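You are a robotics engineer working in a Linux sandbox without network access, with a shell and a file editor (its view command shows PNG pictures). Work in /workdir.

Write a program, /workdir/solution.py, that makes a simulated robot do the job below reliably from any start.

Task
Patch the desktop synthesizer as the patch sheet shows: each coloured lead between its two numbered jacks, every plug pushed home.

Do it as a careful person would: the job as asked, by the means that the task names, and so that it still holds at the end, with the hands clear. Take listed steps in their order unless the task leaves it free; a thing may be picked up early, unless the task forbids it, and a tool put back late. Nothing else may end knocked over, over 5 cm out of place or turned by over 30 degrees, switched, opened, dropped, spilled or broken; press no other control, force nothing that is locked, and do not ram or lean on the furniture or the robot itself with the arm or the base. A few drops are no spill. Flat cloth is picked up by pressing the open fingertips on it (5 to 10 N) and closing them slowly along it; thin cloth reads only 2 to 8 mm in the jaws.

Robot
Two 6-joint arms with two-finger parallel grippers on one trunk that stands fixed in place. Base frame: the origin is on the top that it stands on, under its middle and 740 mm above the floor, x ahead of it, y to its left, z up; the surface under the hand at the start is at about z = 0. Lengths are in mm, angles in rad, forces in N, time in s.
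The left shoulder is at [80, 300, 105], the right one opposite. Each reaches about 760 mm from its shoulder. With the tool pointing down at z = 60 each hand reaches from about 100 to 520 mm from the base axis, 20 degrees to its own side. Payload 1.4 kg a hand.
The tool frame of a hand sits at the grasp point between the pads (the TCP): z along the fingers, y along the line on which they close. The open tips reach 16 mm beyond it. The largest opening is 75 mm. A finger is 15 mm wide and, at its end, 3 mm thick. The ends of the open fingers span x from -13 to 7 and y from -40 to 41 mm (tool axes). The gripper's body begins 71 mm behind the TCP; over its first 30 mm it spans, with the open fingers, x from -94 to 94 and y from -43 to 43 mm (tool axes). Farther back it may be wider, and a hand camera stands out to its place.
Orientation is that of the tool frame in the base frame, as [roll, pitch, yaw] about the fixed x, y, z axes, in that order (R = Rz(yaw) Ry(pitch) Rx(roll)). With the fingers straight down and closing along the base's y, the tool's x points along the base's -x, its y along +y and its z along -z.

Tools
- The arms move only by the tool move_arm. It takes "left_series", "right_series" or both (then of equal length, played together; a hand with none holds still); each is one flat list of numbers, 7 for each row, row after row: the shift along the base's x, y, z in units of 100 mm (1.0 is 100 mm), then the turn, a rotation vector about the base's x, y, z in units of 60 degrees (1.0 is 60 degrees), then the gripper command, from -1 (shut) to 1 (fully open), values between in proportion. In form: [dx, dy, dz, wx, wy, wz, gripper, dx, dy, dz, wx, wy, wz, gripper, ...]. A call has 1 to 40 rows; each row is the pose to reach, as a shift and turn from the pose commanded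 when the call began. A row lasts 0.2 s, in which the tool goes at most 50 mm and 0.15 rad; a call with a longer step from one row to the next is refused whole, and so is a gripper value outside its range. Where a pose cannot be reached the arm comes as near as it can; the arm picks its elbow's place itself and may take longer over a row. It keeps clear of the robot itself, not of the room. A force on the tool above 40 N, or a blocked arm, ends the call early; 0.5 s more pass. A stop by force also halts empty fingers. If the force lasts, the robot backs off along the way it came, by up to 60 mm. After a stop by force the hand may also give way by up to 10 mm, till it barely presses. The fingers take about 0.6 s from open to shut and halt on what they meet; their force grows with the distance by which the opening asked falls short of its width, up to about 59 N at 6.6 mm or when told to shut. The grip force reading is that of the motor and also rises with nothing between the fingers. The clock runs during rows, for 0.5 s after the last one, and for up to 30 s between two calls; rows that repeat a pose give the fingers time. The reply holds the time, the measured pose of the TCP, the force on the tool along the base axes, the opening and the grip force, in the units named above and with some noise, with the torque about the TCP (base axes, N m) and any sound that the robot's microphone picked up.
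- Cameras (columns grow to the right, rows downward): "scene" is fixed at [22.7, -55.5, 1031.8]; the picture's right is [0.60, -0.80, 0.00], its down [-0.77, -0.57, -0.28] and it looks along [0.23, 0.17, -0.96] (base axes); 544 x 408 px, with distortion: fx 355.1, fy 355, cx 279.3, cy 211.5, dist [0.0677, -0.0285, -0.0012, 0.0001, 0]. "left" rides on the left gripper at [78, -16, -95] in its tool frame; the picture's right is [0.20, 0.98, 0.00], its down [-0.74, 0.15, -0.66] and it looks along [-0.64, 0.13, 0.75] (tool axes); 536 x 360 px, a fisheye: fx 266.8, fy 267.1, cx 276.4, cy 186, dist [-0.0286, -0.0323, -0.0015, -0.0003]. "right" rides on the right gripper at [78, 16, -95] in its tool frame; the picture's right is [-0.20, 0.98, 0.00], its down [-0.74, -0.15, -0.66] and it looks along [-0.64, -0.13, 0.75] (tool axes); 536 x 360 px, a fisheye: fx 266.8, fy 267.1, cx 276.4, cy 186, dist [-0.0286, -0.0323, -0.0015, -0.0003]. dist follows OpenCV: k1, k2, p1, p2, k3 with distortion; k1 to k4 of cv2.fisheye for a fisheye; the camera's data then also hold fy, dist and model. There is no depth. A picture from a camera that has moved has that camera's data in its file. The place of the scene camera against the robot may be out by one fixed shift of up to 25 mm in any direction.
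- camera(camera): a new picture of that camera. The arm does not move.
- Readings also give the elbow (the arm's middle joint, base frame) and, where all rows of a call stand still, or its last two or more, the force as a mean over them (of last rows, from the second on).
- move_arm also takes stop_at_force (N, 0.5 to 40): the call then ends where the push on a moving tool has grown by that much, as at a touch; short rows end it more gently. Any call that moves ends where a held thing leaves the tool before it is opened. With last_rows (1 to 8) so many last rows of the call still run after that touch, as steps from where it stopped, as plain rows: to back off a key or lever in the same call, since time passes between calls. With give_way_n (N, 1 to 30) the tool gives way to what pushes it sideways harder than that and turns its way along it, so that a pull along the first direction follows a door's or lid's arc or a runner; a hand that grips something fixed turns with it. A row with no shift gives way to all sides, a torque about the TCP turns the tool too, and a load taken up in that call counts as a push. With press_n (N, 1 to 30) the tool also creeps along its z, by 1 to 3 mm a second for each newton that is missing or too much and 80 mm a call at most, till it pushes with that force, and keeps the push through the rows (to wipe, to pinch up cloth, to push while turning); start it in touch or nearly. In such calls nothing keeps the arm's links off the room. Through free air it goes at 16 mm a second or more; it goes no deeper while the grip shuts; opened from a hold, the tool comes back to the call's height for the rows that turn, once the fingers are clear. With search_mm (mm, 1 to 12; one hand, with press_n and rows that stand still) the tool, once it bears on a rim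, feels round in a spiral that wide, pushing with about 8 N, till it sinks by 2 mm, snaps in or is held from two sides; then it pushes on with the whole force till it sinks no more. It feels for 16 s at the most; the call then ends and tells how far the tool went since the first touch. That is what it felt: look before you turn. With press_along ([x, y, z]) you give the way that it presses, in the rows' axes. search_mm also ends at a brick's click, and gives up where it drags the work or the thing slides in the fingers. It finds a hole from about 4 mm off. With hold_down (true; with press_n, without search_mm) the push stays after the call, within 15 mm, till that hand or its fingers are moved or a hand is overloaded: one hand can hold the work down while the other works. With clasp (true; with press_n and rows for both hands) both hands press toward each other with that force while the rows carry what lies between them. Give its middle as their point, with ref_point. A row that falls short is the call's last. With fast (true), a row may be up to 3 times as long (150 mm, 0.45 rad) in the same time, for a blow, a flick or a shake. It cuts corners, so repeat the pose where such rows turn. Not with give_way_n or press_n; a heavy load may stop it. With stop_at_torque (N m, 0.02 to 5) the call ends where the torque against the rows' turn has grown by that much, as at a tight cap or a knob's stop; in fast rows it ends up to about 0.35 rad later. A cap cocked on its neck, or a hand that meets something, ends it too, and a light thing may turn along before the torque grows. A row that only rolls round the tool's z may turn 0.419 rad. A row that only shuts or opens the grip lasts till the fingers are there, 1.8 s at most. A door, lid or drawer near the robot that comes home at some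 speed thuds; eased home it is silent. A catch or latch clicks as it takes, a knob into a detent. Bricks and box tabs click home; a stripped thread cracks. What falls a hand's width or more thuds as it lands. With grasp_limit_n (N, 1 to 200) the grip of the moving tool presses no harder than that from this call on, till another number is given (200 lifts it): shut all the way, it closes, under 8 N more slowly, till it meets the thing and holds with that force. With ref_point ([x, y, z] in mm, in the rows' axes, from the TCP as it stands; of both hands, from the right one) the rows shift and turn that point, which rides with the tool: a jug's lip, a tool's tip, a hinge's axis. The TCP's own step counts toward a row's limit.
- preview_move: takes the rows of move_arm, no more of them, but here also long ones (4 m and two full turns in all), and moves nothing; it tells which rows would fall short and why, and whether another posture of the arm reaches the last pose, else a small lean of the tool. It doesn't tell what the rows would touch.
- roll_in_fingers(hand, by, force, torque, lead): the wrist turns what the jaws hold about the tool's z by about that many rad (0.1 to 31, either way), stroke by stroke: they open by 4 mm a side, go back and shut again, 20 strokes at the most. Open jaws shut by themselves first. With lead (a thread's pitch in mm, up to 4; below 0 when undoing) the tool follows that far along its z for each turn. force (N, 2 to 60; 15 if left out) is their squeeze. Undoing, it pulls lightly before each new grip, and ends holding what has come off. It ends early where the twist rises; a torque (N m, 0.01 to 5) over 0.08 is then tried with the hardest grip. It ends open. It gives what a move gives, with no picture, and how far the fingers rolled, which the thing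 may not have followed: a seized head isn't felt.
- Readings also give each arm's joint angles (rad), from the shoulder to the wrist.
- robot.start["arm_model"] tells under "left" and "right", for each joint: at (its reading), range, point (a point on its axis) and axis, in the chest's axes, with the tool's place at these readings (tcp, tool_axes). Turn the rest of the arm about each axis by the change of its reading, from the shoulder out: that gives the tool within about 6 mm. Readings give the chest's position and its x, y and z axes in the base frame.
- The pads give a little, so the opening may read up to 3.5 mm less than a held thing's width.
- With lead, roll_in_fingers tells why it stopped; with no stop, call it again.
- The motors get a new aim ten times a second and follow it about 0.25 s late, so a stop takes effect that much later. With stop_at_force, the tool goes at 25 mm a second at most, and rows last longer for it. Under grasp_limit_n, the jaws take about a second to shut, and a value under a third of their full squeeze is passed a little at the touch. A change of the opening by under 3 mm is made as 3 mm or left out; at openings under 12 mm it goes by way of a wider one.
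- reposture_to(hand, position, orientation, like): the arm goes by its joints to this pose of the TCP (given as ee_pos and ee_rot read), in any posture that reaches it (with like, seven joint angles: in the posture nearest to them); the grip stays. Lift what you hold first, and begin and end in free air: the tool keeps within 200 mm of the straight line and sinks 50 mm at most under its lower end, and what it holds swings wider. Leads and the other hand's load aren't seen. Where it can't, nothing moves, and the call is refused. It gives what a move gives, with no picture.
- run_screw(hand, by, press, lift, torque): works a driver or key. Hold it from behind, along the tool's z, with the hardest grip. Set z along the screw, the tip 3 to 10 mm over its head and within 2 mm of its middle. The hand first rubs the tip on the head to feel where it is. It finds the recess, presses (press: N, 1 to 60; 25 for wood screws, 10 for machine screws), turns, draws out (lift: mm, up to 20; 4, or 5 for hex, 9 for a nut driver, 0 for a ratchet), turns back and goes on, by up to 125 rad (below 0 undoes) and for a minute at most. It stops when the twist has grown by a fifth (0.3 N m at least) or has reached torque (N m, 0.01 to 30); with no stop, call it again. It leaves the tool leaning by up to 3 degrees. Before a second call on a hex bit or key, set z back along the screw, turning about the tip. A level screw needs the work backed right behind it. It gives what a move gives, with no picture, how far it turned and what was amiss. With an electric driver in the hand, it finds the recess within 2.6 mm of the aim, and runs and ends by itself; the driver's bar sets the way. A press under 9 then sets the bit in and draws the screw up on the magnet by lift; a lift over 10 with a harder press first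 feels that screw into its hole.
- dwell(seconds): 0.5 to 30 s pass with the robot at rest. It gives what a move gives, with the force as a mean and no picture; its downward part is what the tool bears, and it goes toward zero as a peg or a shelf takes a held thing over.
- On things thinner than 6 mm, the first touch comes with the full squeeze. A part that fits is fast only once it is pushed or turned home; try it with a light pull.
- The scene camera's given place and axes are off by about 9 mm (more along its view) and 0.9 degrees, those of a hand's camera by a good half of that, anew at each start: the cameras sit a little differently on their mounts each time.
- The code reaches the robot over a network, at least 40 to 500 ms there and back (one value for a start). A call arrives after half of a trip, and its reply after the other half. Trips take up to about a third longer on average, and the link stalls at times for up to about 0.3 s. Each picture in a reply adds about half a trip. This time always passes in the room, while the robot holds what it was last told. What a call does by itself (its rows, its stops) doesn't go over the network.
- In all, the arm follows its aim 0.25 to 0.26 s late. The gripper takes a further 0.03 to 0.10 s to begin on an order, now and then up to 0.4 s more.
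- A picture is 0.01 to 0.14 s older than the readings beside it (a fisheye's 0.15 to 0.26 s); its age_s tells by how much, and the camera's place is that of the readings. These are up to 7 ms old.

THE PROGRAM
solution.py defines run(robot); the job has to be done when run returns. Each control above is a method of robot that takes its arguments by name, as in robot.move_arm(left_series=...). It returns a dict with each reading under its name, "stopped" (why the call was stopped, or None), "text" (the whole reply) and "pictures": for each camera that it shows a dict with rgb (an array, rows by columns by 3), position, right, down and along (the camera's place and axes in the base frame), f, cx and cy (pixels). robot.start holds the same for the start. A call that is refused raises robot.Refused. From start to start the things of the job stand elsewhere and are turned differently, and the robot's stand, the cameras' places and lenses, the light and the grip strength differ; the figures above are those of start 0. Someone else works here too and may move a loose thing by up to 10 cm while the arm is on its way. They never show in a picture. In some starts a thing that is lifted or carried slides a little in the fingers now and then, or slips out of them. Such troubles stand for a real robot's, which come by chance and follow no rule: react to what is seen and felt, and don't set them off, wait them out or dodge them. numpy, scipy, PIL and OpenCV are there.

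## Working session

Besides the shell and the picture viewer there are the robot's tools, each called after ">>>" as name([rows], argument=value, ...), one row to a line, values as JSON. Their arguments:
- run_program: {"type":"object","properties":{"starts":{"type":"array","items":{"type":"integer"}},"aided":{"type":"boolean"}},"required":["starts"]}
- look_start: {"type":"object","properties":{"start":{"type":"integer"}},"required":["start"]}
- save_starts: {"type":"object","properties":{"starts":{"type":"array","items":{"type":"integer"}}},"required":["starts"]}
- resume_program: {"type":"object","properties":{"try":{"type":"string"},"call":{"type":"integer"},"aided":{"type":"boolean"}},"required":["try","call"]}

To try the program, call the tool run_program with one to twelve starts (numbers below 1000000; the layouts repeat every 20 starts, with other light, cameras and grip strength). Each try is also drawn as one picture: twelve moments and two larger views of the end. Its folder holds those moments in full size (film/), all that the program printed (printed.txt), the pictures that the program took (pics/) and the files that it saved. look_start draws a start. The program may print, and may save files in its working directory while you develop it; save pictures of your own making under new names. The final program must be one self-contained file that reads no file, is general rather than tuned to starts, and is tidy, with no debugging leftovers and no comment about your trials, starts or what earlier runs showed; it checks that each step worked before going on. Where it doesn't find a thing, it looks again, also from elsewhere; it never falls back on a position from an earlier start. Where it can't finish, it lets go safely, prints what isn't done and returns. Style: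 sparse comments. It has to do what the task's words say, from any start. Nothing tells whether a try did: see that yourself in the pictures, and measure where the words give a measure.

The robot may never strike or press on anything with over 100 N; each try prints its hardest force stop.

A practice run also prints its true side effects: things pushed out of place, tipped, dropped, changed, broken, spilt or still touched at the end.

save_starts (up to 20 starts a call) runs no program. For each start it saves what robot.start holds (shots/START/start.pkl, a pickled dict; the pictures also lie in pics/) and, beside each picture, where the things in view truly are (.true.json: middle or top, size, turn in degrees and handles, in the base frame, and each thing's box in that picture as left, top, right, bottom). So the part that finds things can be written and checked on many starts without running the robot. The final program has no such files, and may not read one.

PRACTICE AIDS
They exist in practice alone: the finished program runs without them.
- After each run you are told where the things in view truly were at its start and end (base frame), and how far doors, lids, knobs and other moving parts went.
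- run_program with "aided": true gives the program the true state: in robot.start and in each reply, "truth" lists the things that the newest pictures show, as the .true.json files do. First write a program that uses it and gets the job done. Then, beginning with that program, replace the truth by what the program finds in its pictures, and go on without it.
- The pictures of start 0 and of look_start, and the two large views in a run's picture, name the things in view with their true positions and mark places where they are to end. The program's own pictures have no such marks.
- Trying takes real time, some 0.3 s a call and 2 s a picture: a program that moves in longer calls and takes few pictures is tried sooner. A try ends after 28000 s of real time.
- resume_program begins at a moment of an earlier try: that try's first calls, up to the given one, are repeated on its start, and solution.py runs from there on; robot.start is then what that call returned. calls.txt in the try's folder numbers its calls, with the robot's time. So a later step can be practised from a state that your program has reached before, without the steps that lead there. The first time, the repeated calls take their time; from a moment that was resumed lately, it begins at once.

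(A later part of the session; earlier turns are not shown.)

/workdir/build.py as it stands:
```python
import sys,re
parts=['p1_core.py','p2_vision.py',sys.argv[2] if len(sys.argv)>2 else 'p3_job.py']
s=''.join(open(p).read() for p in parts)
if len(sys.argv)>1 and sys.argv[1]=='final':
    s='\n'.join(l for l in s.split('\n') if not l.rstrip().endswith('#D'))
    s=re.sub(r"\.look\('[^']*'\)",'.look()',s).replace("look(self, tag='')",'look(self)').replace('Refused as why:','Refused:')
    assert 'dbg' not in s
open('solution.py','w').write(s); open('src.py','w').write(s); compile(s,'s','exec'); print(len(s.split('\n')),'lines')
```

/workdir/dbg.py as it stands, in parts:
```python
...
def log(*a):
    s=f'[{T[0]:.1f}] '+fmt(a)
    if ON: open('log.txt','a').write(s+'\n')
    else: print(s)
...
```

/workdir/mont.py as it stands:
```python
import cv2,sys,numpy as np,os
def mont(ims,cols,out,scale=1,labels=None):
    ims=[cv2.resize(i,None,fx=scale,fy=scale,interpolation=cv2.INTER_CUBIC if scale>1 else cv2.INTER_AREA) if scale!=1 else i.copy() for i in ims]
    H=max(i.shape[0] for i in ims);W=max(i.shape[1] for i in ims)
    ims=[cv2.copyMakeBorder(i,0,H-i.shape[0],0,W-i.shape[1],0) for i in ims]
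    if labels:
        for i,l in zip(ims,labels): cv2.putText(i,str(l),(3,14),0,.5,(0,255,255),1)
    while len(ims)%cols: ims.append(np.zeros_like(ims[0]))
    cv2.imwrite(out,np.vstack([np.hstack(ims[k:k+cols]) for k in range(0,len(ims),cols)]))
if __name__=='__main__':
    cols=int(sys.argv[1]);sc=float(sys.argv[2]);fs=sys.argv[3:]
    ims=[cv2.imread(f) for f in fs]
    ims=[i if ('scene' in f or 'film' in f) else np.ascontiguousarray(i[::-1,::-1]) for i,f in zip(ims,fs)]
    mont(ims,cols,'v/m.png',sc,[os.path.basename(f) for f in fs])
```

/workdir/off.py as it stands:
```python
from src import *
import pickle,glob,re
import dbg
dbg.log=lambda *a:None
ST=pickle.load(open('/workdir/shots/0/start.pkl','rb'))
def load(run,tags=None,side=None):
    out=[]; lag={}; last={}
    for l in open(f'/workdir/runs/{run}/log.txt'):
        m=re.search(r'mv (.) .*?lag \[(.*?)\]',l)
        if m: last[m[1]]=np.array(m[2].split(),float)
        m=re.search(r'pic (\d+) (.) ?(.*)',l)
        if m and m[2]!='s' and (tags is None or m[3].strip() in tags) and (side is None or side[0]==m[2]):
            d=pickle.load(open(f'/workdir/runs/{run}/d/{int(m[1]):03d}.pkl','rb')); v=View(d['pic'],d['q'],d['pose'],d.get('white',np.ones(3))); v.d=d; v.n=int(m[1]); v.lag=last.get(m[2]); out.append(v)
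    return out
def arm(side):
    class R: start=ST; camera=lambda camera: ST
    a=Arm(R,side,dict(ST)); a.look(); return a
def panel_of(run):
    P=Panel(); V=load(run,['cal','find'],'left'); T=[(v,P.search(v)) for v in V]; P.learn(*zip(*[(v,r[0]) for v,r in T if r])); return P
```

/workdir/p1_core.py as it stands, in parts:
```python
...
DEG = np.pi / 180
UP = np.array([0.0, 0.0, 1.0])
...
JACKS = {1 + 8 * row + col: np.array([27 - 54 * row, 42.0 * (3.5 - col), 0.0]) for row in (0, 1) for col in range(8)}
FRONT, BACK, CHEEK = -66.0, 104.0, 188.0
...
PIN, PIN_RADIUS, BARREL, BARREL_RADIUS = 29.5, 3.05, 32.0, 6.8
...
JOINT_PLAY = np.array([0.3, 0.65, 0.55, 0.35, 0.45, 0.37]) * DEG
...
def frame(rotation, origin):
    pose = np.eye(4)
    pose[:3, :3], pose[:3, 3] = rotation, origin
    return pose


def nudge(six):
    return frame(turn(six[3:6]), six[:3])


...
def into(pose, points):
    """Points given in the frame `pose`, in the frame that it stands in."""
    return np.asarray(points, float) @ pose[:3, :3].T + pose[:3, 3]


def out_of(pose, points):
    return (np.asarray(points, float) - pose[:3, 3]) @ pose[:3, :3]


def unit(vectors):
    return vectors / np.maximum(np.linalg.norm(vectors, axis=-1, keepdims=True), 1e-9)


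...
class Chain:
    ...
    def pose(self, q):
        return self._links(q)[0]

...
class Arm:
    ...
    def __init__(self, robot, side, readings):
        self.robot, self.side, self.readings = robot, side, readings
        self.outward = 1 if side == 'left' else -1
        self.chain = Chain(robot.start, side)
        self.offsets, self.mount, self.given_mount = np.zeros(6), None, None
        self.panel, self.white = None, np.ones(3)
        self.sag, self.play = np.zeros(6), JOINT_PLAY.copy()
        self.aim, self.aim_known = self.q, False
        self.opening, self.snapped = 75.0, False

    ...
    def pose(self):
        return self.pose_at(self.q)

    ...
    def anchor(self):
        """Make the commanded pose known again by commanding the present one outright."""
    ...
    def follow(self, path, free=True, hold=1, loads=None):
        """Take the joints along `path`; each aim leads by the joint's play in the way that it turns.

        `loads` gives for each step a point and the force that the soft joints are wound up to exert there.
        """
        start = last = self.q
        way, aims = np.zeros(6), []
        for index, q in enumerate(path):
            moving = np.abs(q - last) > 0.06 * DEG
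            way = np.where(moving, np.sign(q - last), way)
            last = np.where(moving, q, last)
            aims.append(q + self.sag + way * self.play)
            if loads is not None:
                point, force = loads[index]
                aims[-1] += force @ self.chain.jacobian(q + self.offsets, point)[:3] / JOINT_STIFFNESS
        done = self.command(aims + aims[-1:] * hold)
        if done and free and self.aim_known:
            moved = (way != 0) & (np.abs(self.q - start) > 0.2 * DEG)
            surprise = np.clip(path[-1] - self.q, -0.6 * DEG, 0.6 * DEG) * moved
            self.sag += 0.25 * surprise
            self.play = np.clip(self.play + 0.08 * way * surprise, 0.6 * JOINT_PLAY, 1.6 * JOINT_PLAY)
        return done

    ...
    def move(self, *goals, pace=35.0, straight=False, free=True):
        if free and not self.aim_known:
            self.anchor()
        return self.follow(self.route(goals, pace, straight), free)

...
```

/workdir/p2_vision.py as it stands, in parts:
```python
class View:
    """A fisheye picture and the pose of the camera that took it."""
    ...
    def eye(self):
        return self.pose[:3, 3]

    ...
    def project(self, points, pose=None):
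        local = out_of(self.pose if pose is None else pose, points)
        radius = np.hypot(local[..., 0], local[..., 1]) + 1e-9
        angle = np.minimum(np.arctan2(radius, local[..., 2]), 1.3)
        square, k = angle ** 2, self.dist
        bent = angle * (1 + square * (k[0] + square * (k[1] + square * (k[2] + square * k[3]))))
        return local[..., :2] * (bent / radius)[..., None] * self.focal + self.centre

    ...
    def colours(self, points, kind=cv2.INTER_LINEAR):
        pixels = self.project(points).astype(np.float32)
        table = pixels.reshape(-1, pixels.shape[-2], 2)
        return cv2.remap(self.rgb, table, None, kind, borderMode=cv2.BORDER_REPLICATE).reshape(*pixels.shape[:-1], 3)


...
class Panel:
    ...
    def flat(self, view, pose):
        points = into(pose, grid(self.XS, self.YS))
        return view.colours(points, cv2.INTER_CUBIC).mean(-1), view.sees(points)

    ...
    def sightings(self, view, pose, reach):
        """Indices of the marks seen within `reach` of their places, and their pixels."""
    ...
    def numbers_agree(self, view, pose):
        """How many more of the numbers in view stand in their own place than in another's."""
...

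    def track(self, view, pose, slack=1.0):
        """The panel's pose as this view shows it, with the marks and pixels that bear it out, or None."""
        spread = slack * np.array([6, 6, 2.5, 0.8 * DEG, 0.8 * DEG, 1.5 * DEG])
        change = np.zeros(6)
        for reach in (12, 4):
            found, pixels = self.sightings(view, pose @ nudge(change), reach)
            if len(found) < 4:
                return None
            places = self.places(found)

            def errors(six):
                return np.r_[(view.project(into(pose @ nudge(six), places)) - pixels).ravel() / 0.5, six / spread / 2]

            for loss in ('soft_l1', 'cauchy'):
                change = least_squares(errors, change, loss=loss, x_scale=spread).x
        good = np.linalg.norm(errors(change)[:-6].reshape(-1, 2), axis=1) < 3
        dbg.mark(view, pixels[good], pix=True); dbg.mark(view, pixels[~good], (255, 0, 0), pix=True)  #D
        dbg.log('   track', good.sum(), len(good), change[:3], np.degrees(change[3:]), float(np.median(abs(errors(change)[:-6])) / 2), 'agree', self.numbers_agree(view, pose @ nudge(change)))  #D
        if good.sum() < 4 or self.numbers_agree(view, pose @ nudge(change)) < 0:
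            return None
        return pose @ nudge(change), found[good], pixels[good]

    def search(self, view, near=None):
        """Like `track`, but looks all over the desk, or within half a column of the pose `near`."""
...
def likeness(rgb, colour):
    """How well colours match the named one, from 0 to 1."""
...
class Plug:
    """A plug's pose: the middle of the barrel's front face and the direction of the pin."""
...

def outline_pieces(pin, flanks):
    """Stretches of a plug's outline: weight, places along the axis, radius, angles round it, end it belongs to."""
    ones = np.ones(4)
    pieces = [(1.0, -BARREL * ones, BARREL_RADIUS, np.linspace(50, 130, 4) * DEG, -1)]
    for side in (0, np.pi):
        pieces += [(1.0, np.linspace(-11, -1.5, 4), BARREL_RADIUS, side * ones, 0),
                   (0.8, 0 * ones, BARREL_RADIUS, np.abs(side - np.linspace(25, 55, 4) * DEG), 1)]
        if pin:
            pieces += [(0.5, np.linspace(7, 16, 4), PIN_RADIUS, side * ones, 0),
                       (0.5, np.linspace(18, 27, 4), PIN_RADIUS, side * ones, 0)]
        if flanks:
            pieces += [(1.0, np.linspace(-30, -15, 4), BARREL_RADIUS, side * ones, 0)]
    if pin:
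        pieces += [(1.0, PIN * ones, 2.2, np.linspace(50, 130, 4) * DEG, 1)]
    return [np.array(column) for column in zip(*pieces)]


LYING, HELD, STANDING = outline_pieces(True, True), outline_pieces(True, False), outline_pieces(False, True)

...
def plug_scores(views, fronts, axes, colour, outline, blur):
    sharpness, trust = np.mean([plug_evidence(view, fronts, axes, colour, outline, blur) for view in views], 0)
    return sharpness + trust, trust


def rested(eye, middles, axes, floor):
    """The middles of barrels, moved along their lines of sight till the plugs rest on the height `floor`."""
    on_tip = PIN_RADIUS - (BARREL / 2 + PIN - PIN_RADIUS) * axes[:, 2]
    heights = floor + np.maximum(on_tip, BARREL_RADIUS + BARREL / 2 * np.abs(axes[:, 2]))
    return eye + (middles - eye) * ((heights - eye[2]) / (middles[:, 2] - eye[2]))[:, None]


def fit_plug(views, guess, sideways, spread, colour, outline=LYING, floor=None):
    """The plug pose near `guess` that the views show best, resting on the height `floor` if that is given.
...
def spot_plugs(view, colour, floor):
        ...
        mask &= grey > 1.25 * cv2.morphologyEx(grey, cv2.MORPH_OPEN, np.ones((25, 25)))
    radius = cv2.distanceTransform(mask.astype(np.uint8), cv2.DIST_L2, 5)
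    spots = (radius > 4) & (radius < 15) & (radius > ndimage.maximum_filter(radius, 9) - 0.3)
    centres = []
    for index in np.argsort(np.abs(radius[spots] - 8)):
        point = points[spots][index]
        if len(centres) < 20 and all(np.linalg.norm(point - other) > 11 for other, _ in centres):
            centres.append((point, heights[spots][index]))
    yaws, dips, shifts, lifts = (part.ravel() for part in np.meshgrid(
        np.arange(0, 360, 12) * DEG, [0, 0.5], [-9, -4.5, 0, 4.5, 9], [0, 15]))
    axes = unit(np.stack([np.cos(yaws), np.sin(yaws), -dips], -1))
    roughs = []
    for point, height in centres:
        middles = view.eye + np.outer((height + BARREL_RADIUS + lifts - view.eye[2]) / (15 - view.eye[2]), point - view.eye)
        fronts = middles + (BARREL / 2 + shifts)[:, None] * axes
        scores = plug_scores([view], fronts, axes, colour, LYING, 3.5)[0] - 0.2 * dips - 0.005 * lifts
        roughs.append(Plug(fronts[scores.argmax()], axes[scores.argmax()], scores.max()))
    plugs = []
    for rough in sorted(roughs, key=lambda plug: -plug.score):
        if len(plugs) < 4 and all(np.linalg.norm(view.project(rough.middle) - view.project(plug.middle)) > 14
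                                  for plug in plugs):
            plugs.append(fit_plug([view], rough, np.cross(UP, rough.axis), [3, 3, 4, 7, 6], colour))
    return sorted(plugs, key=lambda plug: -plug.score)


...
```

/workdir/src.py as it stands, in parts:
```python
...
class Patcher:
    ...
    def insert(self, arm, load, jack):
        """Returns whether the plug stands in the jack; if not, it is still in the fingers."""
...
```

View /workdir/v/m.png

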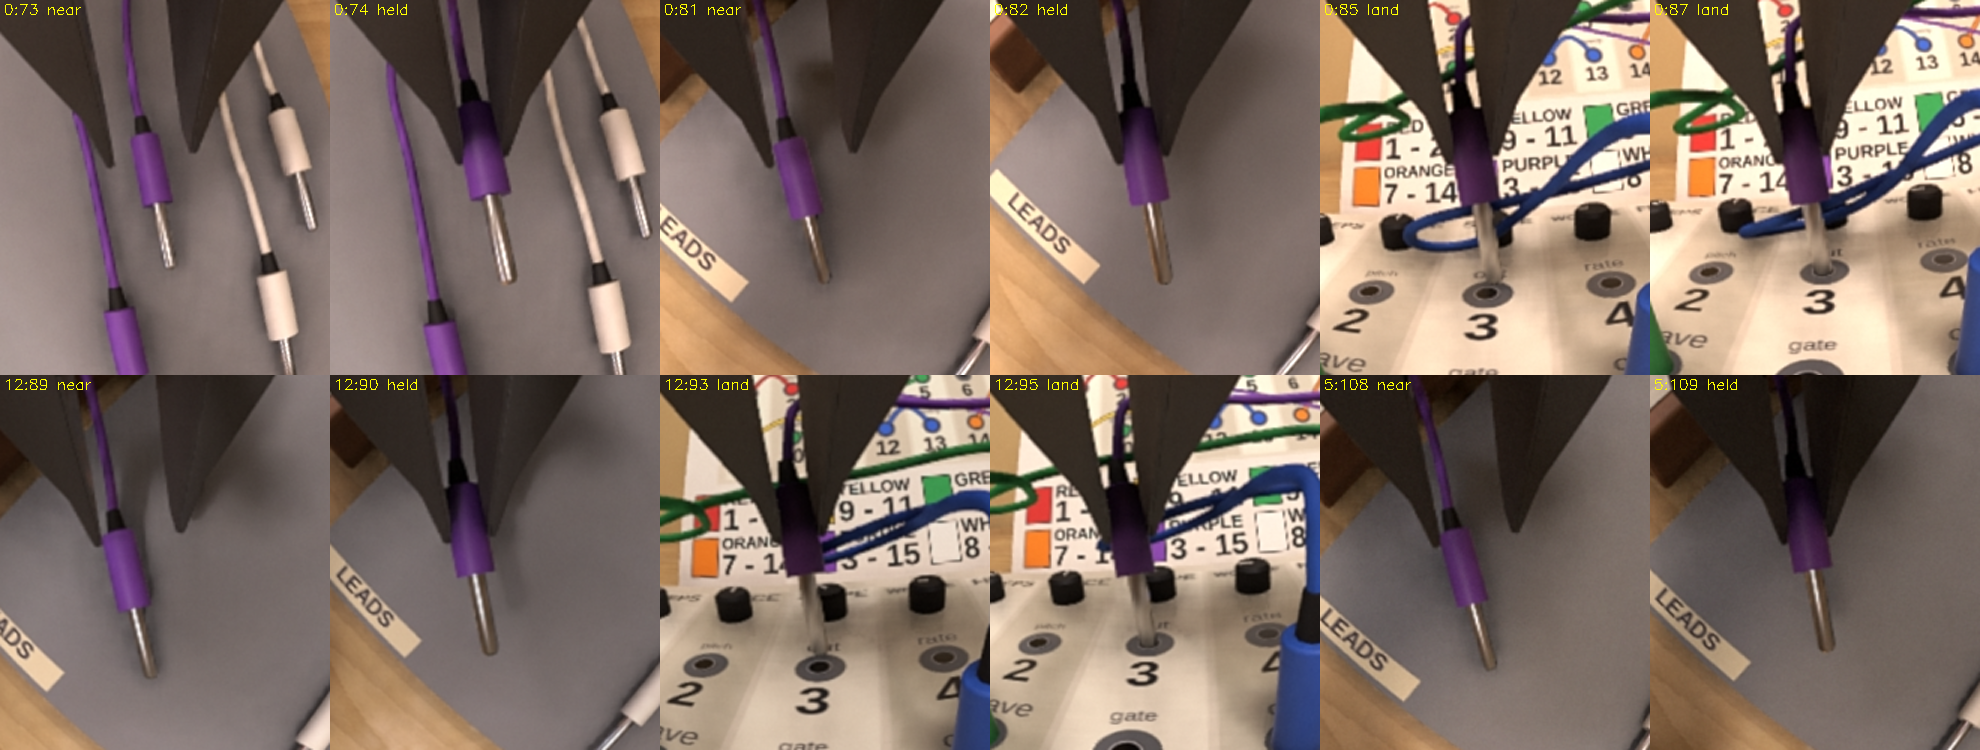

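```bash
cd /workdir && python - <<'E'
import re
s=open('p1_core.py').read()
s=s.replace('''        self.sag, self.play = np.zeros(6), JOINT_PLAY.copy()
''','''        self.sag, self.play, self.strain = np.zeros(6), JOINT_PLAY.copy(), np.zeros(6)
''')
s=s.replace("aims.append(q + self.sag + way * self.play)","aims.append(q + self.sag + self.strain + way * self.play)")
s=s.replace('''        if free and not self.aim_known:
            self.anchor()
''','''        self.strain[:] = 0
        if free and not self.aim_known:
            self.anchor()
''')
open('p1_core.py','w').write(s)

s=open('p2_vision.py').read()
s=s.replace('''    def track(self, view, pose, slack=1.0):
        """The panel's pose as this view shows it, with the marks and pixels that bear it out, or None."""
        spread = slack * np.array([6, 6, 2.5, 0.8 * DEG, 0.8 * DEG, 1.5 * DEG])
        change = np.zeros(6)
        for reach in (12, 4):
            found, pixels = self.sightings(view, pose @ nudge(change), reach)
            if len(found) < 4:
                return None
            places = self.places(found)

            def errors(six):
                return np.r_[(view.project(into(pose @ nudge(six), places)) - pixels).ravel() / 0.5, six / spread / 2]

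            for loss in ('soft_l1', 'cauchy'):
                change = least_squares(errors, change, loss=loss, x_scale=spread).x
''','''    def track(self, view, pose, slack=1.0, least=4):
        """The panel's pose as this view shows it, with the marks and pixels that bear it out, or None."""
        spread = slack * np.array([6, 6, 2.5, 0.8 * DEG, 0.8 * DEG, 1.5 * DEG])
        change, pivot = np.zeros(6), frame(np.eye(3), [0, out_of(pose, view.eye + 130 * view.pose[:3, 2])[1], 0])
        pivot[1, 3] = np.clip(pivot[1, 3], -CHEEK, CHEEK)

        def changed(six):
            return pose @ pivot @ nudge(six) @ np.linalg.inv(pivot)

        for reach in (min(12 * slack, 12), 4):
            found, pixels = self.sightings(view, changed(change), reach)
            if len(found) < least:
                return None
            places = self.places(found)

            def errors(six):
                return np.r_[(view.project(into(changed(six), places)) - pixels).ravel() / 0.5, six / spread / 2]

            for loss in ('soft_l1', 'cauchy'):
                change = least_squares(errors, change, loss=loss, x_scale=spread).x
''')
s=s.replace("self.numbers_agree(view, pose @ nudge(change)))  #D","self.numbers_agree(view, changed(change)))  #D")
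s=s.replace('''        if good.sum() < 4 or self.numbers_agree(view, pose @ nudge(change)) < 0:
            return None
        return pose @ nudge(change), found[good], pixels[good]''','''        if good.sum() < least or self.numbers_agree(view, changed(change)) < 0:
            return None
        return changed(change), found[good], pixels[good]''')
# outlines: no STANDING any more
s=s.replace('''def outline_pieces(pin, flanks):''','''def outline_pieces(flanks):''')
s=s.replace('''    pieces = [(1.0, -BARREL * ones, BARREL_RADIUS, np.linspace(50, 130, 4) * DEG, -1)]
    for side in (0, np.pi):
        pieces += [(1.0, np.linspace(-11, -1.5, 4), BARREL_RADIUS, side * ones, 0),
                   (0.8, 0 * ones, BARREL_RADIUS, np.abs(side - np.linspace(25, 55, 4) * DEG), 1)]
        if pin:
            pieces += [(0.5, np.linspace(7, 16, 4), PIN_RADIUS, side * ones, 0),
                       (0.5, np.linspace(18, 27, 4), PIN_RADIUS, side * ones, 0)]
        if flanks:
            pieces += [(1.0, np.linspace(-30, -15, 4), BARREL_RADIUS, side * ones, 0)]
    if pin:
        pieces += [(1.0, PIN * ones, 2.2, np.linspace(50, 130, 4) * DEG, 1)]
''','''    pieces = [(1.0, -BARREL * ones, BARREL_RADIUS, np.linspace(50, 130, 4) * DEG, -1),
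              (1.0, PIN * ones, 2.2, np.linspace(50, 130, 4) * DEG, 1)]
    for side in (0, np.pi):
        pieces += [(1.0, np.linspace(-11, -1.5, 4), BARREL_RADIUS, side * ones, 0),
                   (0.8, 0 * ones, BARREL_RADIUS, np.abs(side - np.linspace(25, 55, 4) * DEG), 1),
                   (0.5, np.linspace(7, 16, 4), PIN_RADIUS, side * ones, 0),
                   (0.5, np.linspace(18, 27, 4), PIN_RADIUS, side * ones, 0)]
        if flanks:
            pieces += [(1.0, np.linspace(-30, -15, 4), BARREL_RADIUS, side * ones, 0)]
''')
s=s.replace("LYING, HELD, STANDING = outline_pieces(True, True), outline_pieces(True, False), outline_pieces(False, True)","LYING, HELD = outline_pieces(True), outline_pieces(False)")
s=s.replace('''    yaws, dips, shifts, lifts = (part.ravel() for part in np.meshgrid(
        np.arange(0, 360, 12) * DEG, [0, 0.5], [-9, -4.5, 0, 4.5, 9], [0, 15]))
    axes = unit(np.stack([np.cos(yaws), np.sin(yaws), -dips], -1))
    roughs = []
    for point, height in centres:
        middles = view.eye + np.outer((height + BARREL_RADIUS + lifts - view.eye[2]) / (15 - view.eye[2]), point - view.eye)
        fronts = middles + (BARREL / 2 + shifts)[:, None] * axes
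        scores = plug_scores([view], fronts, axes, colour, LYING, 3.5)[0] - 0.2 * dips - 0.005 * lifts
        roughs.append(Plug(fronts[scores.argmax()], axes[scores.argmax()], scores.max()))
    plugs = []
    for rough in sorted(roughs, key=lambda plug: -plug.score):
        if len(plugs) < 4 and all(np.linalg.norm(view.project(rough.middle) - view.project(plug.middle)) > 14
                                  for plug in plugs):
            plugs.append(fit_plug([view], rough, np.cross(UP, rough.axis), [3, 3, 4, 7, 6], colour))
    return sorted(plugs, key=lambda plug: -plug.score)
''','''    yaws, dips, shifts = (part.ravel() for part in np.meshgrid(
        np.arange(0, 360, 10) * DEG, [0, 0.25, 0.7], [-9, -4.5, 0, 4.5, 9]))
    axes = unit(np.stack([np.cos(yaws), np.sin(yaws), -dips], -1))
    roughs = []
    for point, height in centres:
        fronts = rested(view.eye, point[None], axes, height) + (BARREL / 2 + shifts)[:, None] * axes
        scores = plug_scores([view], fronts, axes, colour, LYING, 3.5)[0] - 0.3 * dips
        roughs.append((Plug(fronts[scores.argmax()], axes[scores.argmax()], scores.max()), height))
    plugs = []
    for rough, height in sorted(roughs, key=lambda pair: -pair[0].score):
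        if len(plugs) < 4 and all(np.linalg.norm(view.project(rough.middle) - view.project(plug.middle)) > 14
                                  for plug in plugs):
            plugs.append(fit_plug([view], rough, np.cross(UP, rough.axis), [3, 3, 6, 6, 6], colour, floor=height))
    return sorted(plugs, key=lambda plug: -plug.score)


def standing_height(view, panel, jack, colour):
    """How far proud a plug of this colour seems to stand in the jack, or None.  Leaning away adds to that."""
    hole, normal = into(panel, JACKS[jack]), panel[:3, 2]
    across = unit(np.cross(normal, hole - view.eye))
    front, steps = np.cross(normal, across), np.arange(-18, 56, 0.5)
    sides = np.array([-4, -2, 0, 2, 4.0])[:, None]
    starts, best, height = np.arange(24, len(steps) - 24), 0.55, None
    for lean in np.arange(-12, 13, 2) * DEG:
        spine = hole + steps[:, None, None] * (normal + lean * across)
        if colour == 'white':
            # The barrel hardly shows against the panel, but the black sleeve on top of it does.
            spine = spine + BARREL * (normal + lean * across)
            light = np.log(view.colours(spine + sides / 2 * across + 4 * front).max(-1).mean(1) + 4)
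            scores = [(np.percentile(light[i - 22:i - 2], 20) - light[i + 2:i + 10].max()) / 1.8 for i in starts]
        else:
            paint = likeness(view.colours(spine + sides * across + np.sqrt(BARREL_RADIUS ** 2 - sides ** 2) * front), colour)
            scores = [paint[i:i + 12].mean() - paint[i - 8:i].mean() for i in starts]
        if max(scores) > best:
            best, height = max(scores), steps[starts[np.argmax(scores)]]
    dbg.log('   standing', height, float(best))  #D
    return height
''')
open('p2_vision.py','w').write(s)
E
python build.py dev; cat > /tmp/d9.py <<'E'
import sys; sys.path.insert(0,'/workdir')
from off import *
R=pickle.load(open('/tmp/arcs.pkl','rb')); out=[]
for r in R[::3]+[r for r in R if r['tag']!='arc']:
    v=r['view']; v.rgb=v.rgb.astype(np.float32)
    out.append(f"{r['tag'][0]}{r['col'][0]}t{r['t']}z{r['z']-56:.0f}:{standing_height(v,r['panel'],r['jack'],r['col'])}")
print(' '.join(out))
for st,pics in ((0,[141,142,143]),(12,[160,161])):
    P=panel_of(f'018_start{st}')
    for i in pics:
        d=pickle.load(open(f'/workdir/runs/018_start{st}/d/{i:03d}.pkl','rb')); v=View(d['pic'],d['q'],d['pose'],d['white']); r=P.track(v,d['panel']); print('white',st,i,standing_height(v,r[0],16,'white'),[standing_height(v,r[0],j,c) for j,c in ((15,'purple'),(7,'orange'),(8,'white'))])
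    for l,l2 in zip(*(lambda L:(L,L[1:]))([l for l in open(f'/workdir/runs/018_start{st}/log.txt') if 'track' not in l])):
        if (m:=re.search(r'pic (\d+) . (show|hover|land)',l)) and 'SETBACK' in l2:
            d=pickle.load(open(f'/workdir/runs/018_start{st}/d/{int(m[1]):03d}.pkl','rb')); v=View(d['pic'],d['q'],d['pose'],d['white']); P.filled={j:1 for j in (12,13,7,14,10,5,15,3,9,11)}; r=P.track(v,d['panel'],least=1)
            print(st,m[1],m[2],l2.split()[2:4],r and (r[1]+1,(out_of(d['panel'],into(r[0],JACKS[int(l2.split()[3])]))-JACKS[int(l2.split()[3])]).round(1)))
E
time python /tmp/d9.py
```

```text
1378 lines
abt7z23:27.5 abt0z19:18.0 aot6z22:25.5 agt0z12:12.0 ayt8z23:28.0 abt4z21:22.5 pot45z3:None aot9z23:27.0 agt74z27:None agt12z24:30.5 abt2z20:18.0 aot83z27:None sot75z6:None sot69z9:18.0 agt2z21:21.0 agt3z20:None apt81z-40:20.0 apt13z24:31.0 ppt10z23:29.0 ppt5z21:23.5 ayt1z19:19.0 abt18z28:34.0 sbt66z11:22.0 abt14z24:30.5 aot25z26:37.0 pot40z3:None aot18z24:32.5 pot9z23:28.5 agt57z17:-0.5 abt2z21:21.5 aot10z23:29.0 agt9z23:28.0 abt3z20:22.0 aot8z25:28.5 agt2z21:19.5 agt96z20:None agt13z24:31.5 sgt84z1:12.0 abt9z23:28.5 abt1z19:17.5 agt1z20:20.5 ayt2z20:21.0 aot1z20:19.5 agt16z24:32.0 ayt2z20:18.5 sot81z2:None pot45z3:None pot46z3:None sot5z20:22.0 pot2z21:21.5 sgt87z1:None sot83z3:None sot75z6:None sot69z9:18.0 pot37z5:None sgt2z20:None pgt69z9:None spt12z23:29.0 ppt10z23:29.0 ppt6z22:26.0 ppt5z21:22.5 ppt5z21:23.5 sbt66z11:22.0 pbt0z0:None sot77z5:15.5 pot40z3:None pot40z3:None pot0z0:None sot16z23:30.0 pot15z23:31.0 pot9z23:28.5 pot2z21:21.5 sgt84z2:None sot8z22:25.0 pot6z22:24.0 sot6z21:23.5 pot5z21:23.0 sgt90z1:None sgt90z1:-4.5 sgt84z1:12.0 ppt2z21:21.5 sbt7z21:24.5 pbt5z22:24.0
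white 0 141 33.5 [np.float64(-0.5), np.float64(0.0), np.float64(3.5)]
white 0 142 18.5 [np.float64(-0.5), np.float64(0.5), None]
white 0 143 -0.5 [np.float64(-0.5), None, np.float64(36.5)]
0 114 show ['white', '8'] (array([ 8, 23, 24]), array([ 0.8, -1.5, -0.2]))
0 120 show ['white', '8'] (array([ 8, 23, 24]), array([ 1.3, -1.7,  0.7]))
0 126 show ['white', '8'] None
0 132 show ['white', '8'] (array([ 8, 23, 24]), array([ 0. , -1.4, -0. ]))
0 148 show ['red', '1'] (array([ 1, 19]), array([-0. ,  2.4,  0.4]))
0 154 show ['red', '1'] (array([ 1, 19]), array([-0. ,  1.8, -0.6]))
white 12 160 17.0 [np.float64(-0.5), np.float64(0.5), None]
white 12 161 0.0 [np.float64(-0.5), None, np.float64(36.0)]
12 133 hover ['white', '8'] None
12 139 show ['white', '8'] (array([ 8, 23, 24]), array([-0.5, -0.1,  0.2]))
12 145 show ['white', '8'] (array([ 8, 23, 24]), array([-0.5, -0.7,  0.1]))
12 151 show ['white', '8'] (array([ 8, 23, 24]), array([-0.2,  0.4,  0.1]))
12 166 show ['red', '1'] (array([ 1, 18, 27]), array([0.6, 1.2, 2.5]))
real	0m32.076s
user	0m30.538s
sys	0m2.139s
```

```bash
cd /workdir && cat > /tmp/d10.py <<'E'
import sys; sys.path.insert(0,'/workdir')
from off import *
ims=[]
for st,i in ((0,126),(12,133),(0,148),(12,166)):
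    P=panel_of(f'018_start{st}'); d=pickle.load(open(f'/workdir/runs/018_start{st}/d/{i:03d}.pkl','rb')); v=View(d['pic'],d['q'],d['pose'],d['white'])
    P.filled={j:1 for j in (12,13,7,14,10,5,15,3,9,11)}
    print(P.sightings(v,d['panel'],12)[0]+1, P.numbers_agree(v,d['panel']))
    im,seen=P.flat(v,d['panel']); ims.append(np.clip(im*(0.4+0.6*seen),0,255)[::-1,::-1].astype(np.uint8))
cv2.imwrite('/workdir/v/a.png',np.vstack([np.hstack(ims[:2]),np.hstack(ims[2:])]))
E
python /tmp/d10.py; python pk.py 018 4 0.8 nomark 0:126 12:133 0:148 12:166; python -c "
import cv2,numpy as np
a=cv2.imread('/workdir/v/a.png');m=cv2.imread('/workdir/v/m.png');m=cv2.resize(m,(a.shape[1],int(m.shape[0]*a.shape[1]/m.shape[1])));cv2.imwrite('/workdir/v/a.png',np.vstack([a,m]))"
```

```text
[ 8 23 24] 0
[ 8 23 24] -1
[ 1 19] 0
[ 1 18 27] 0
```

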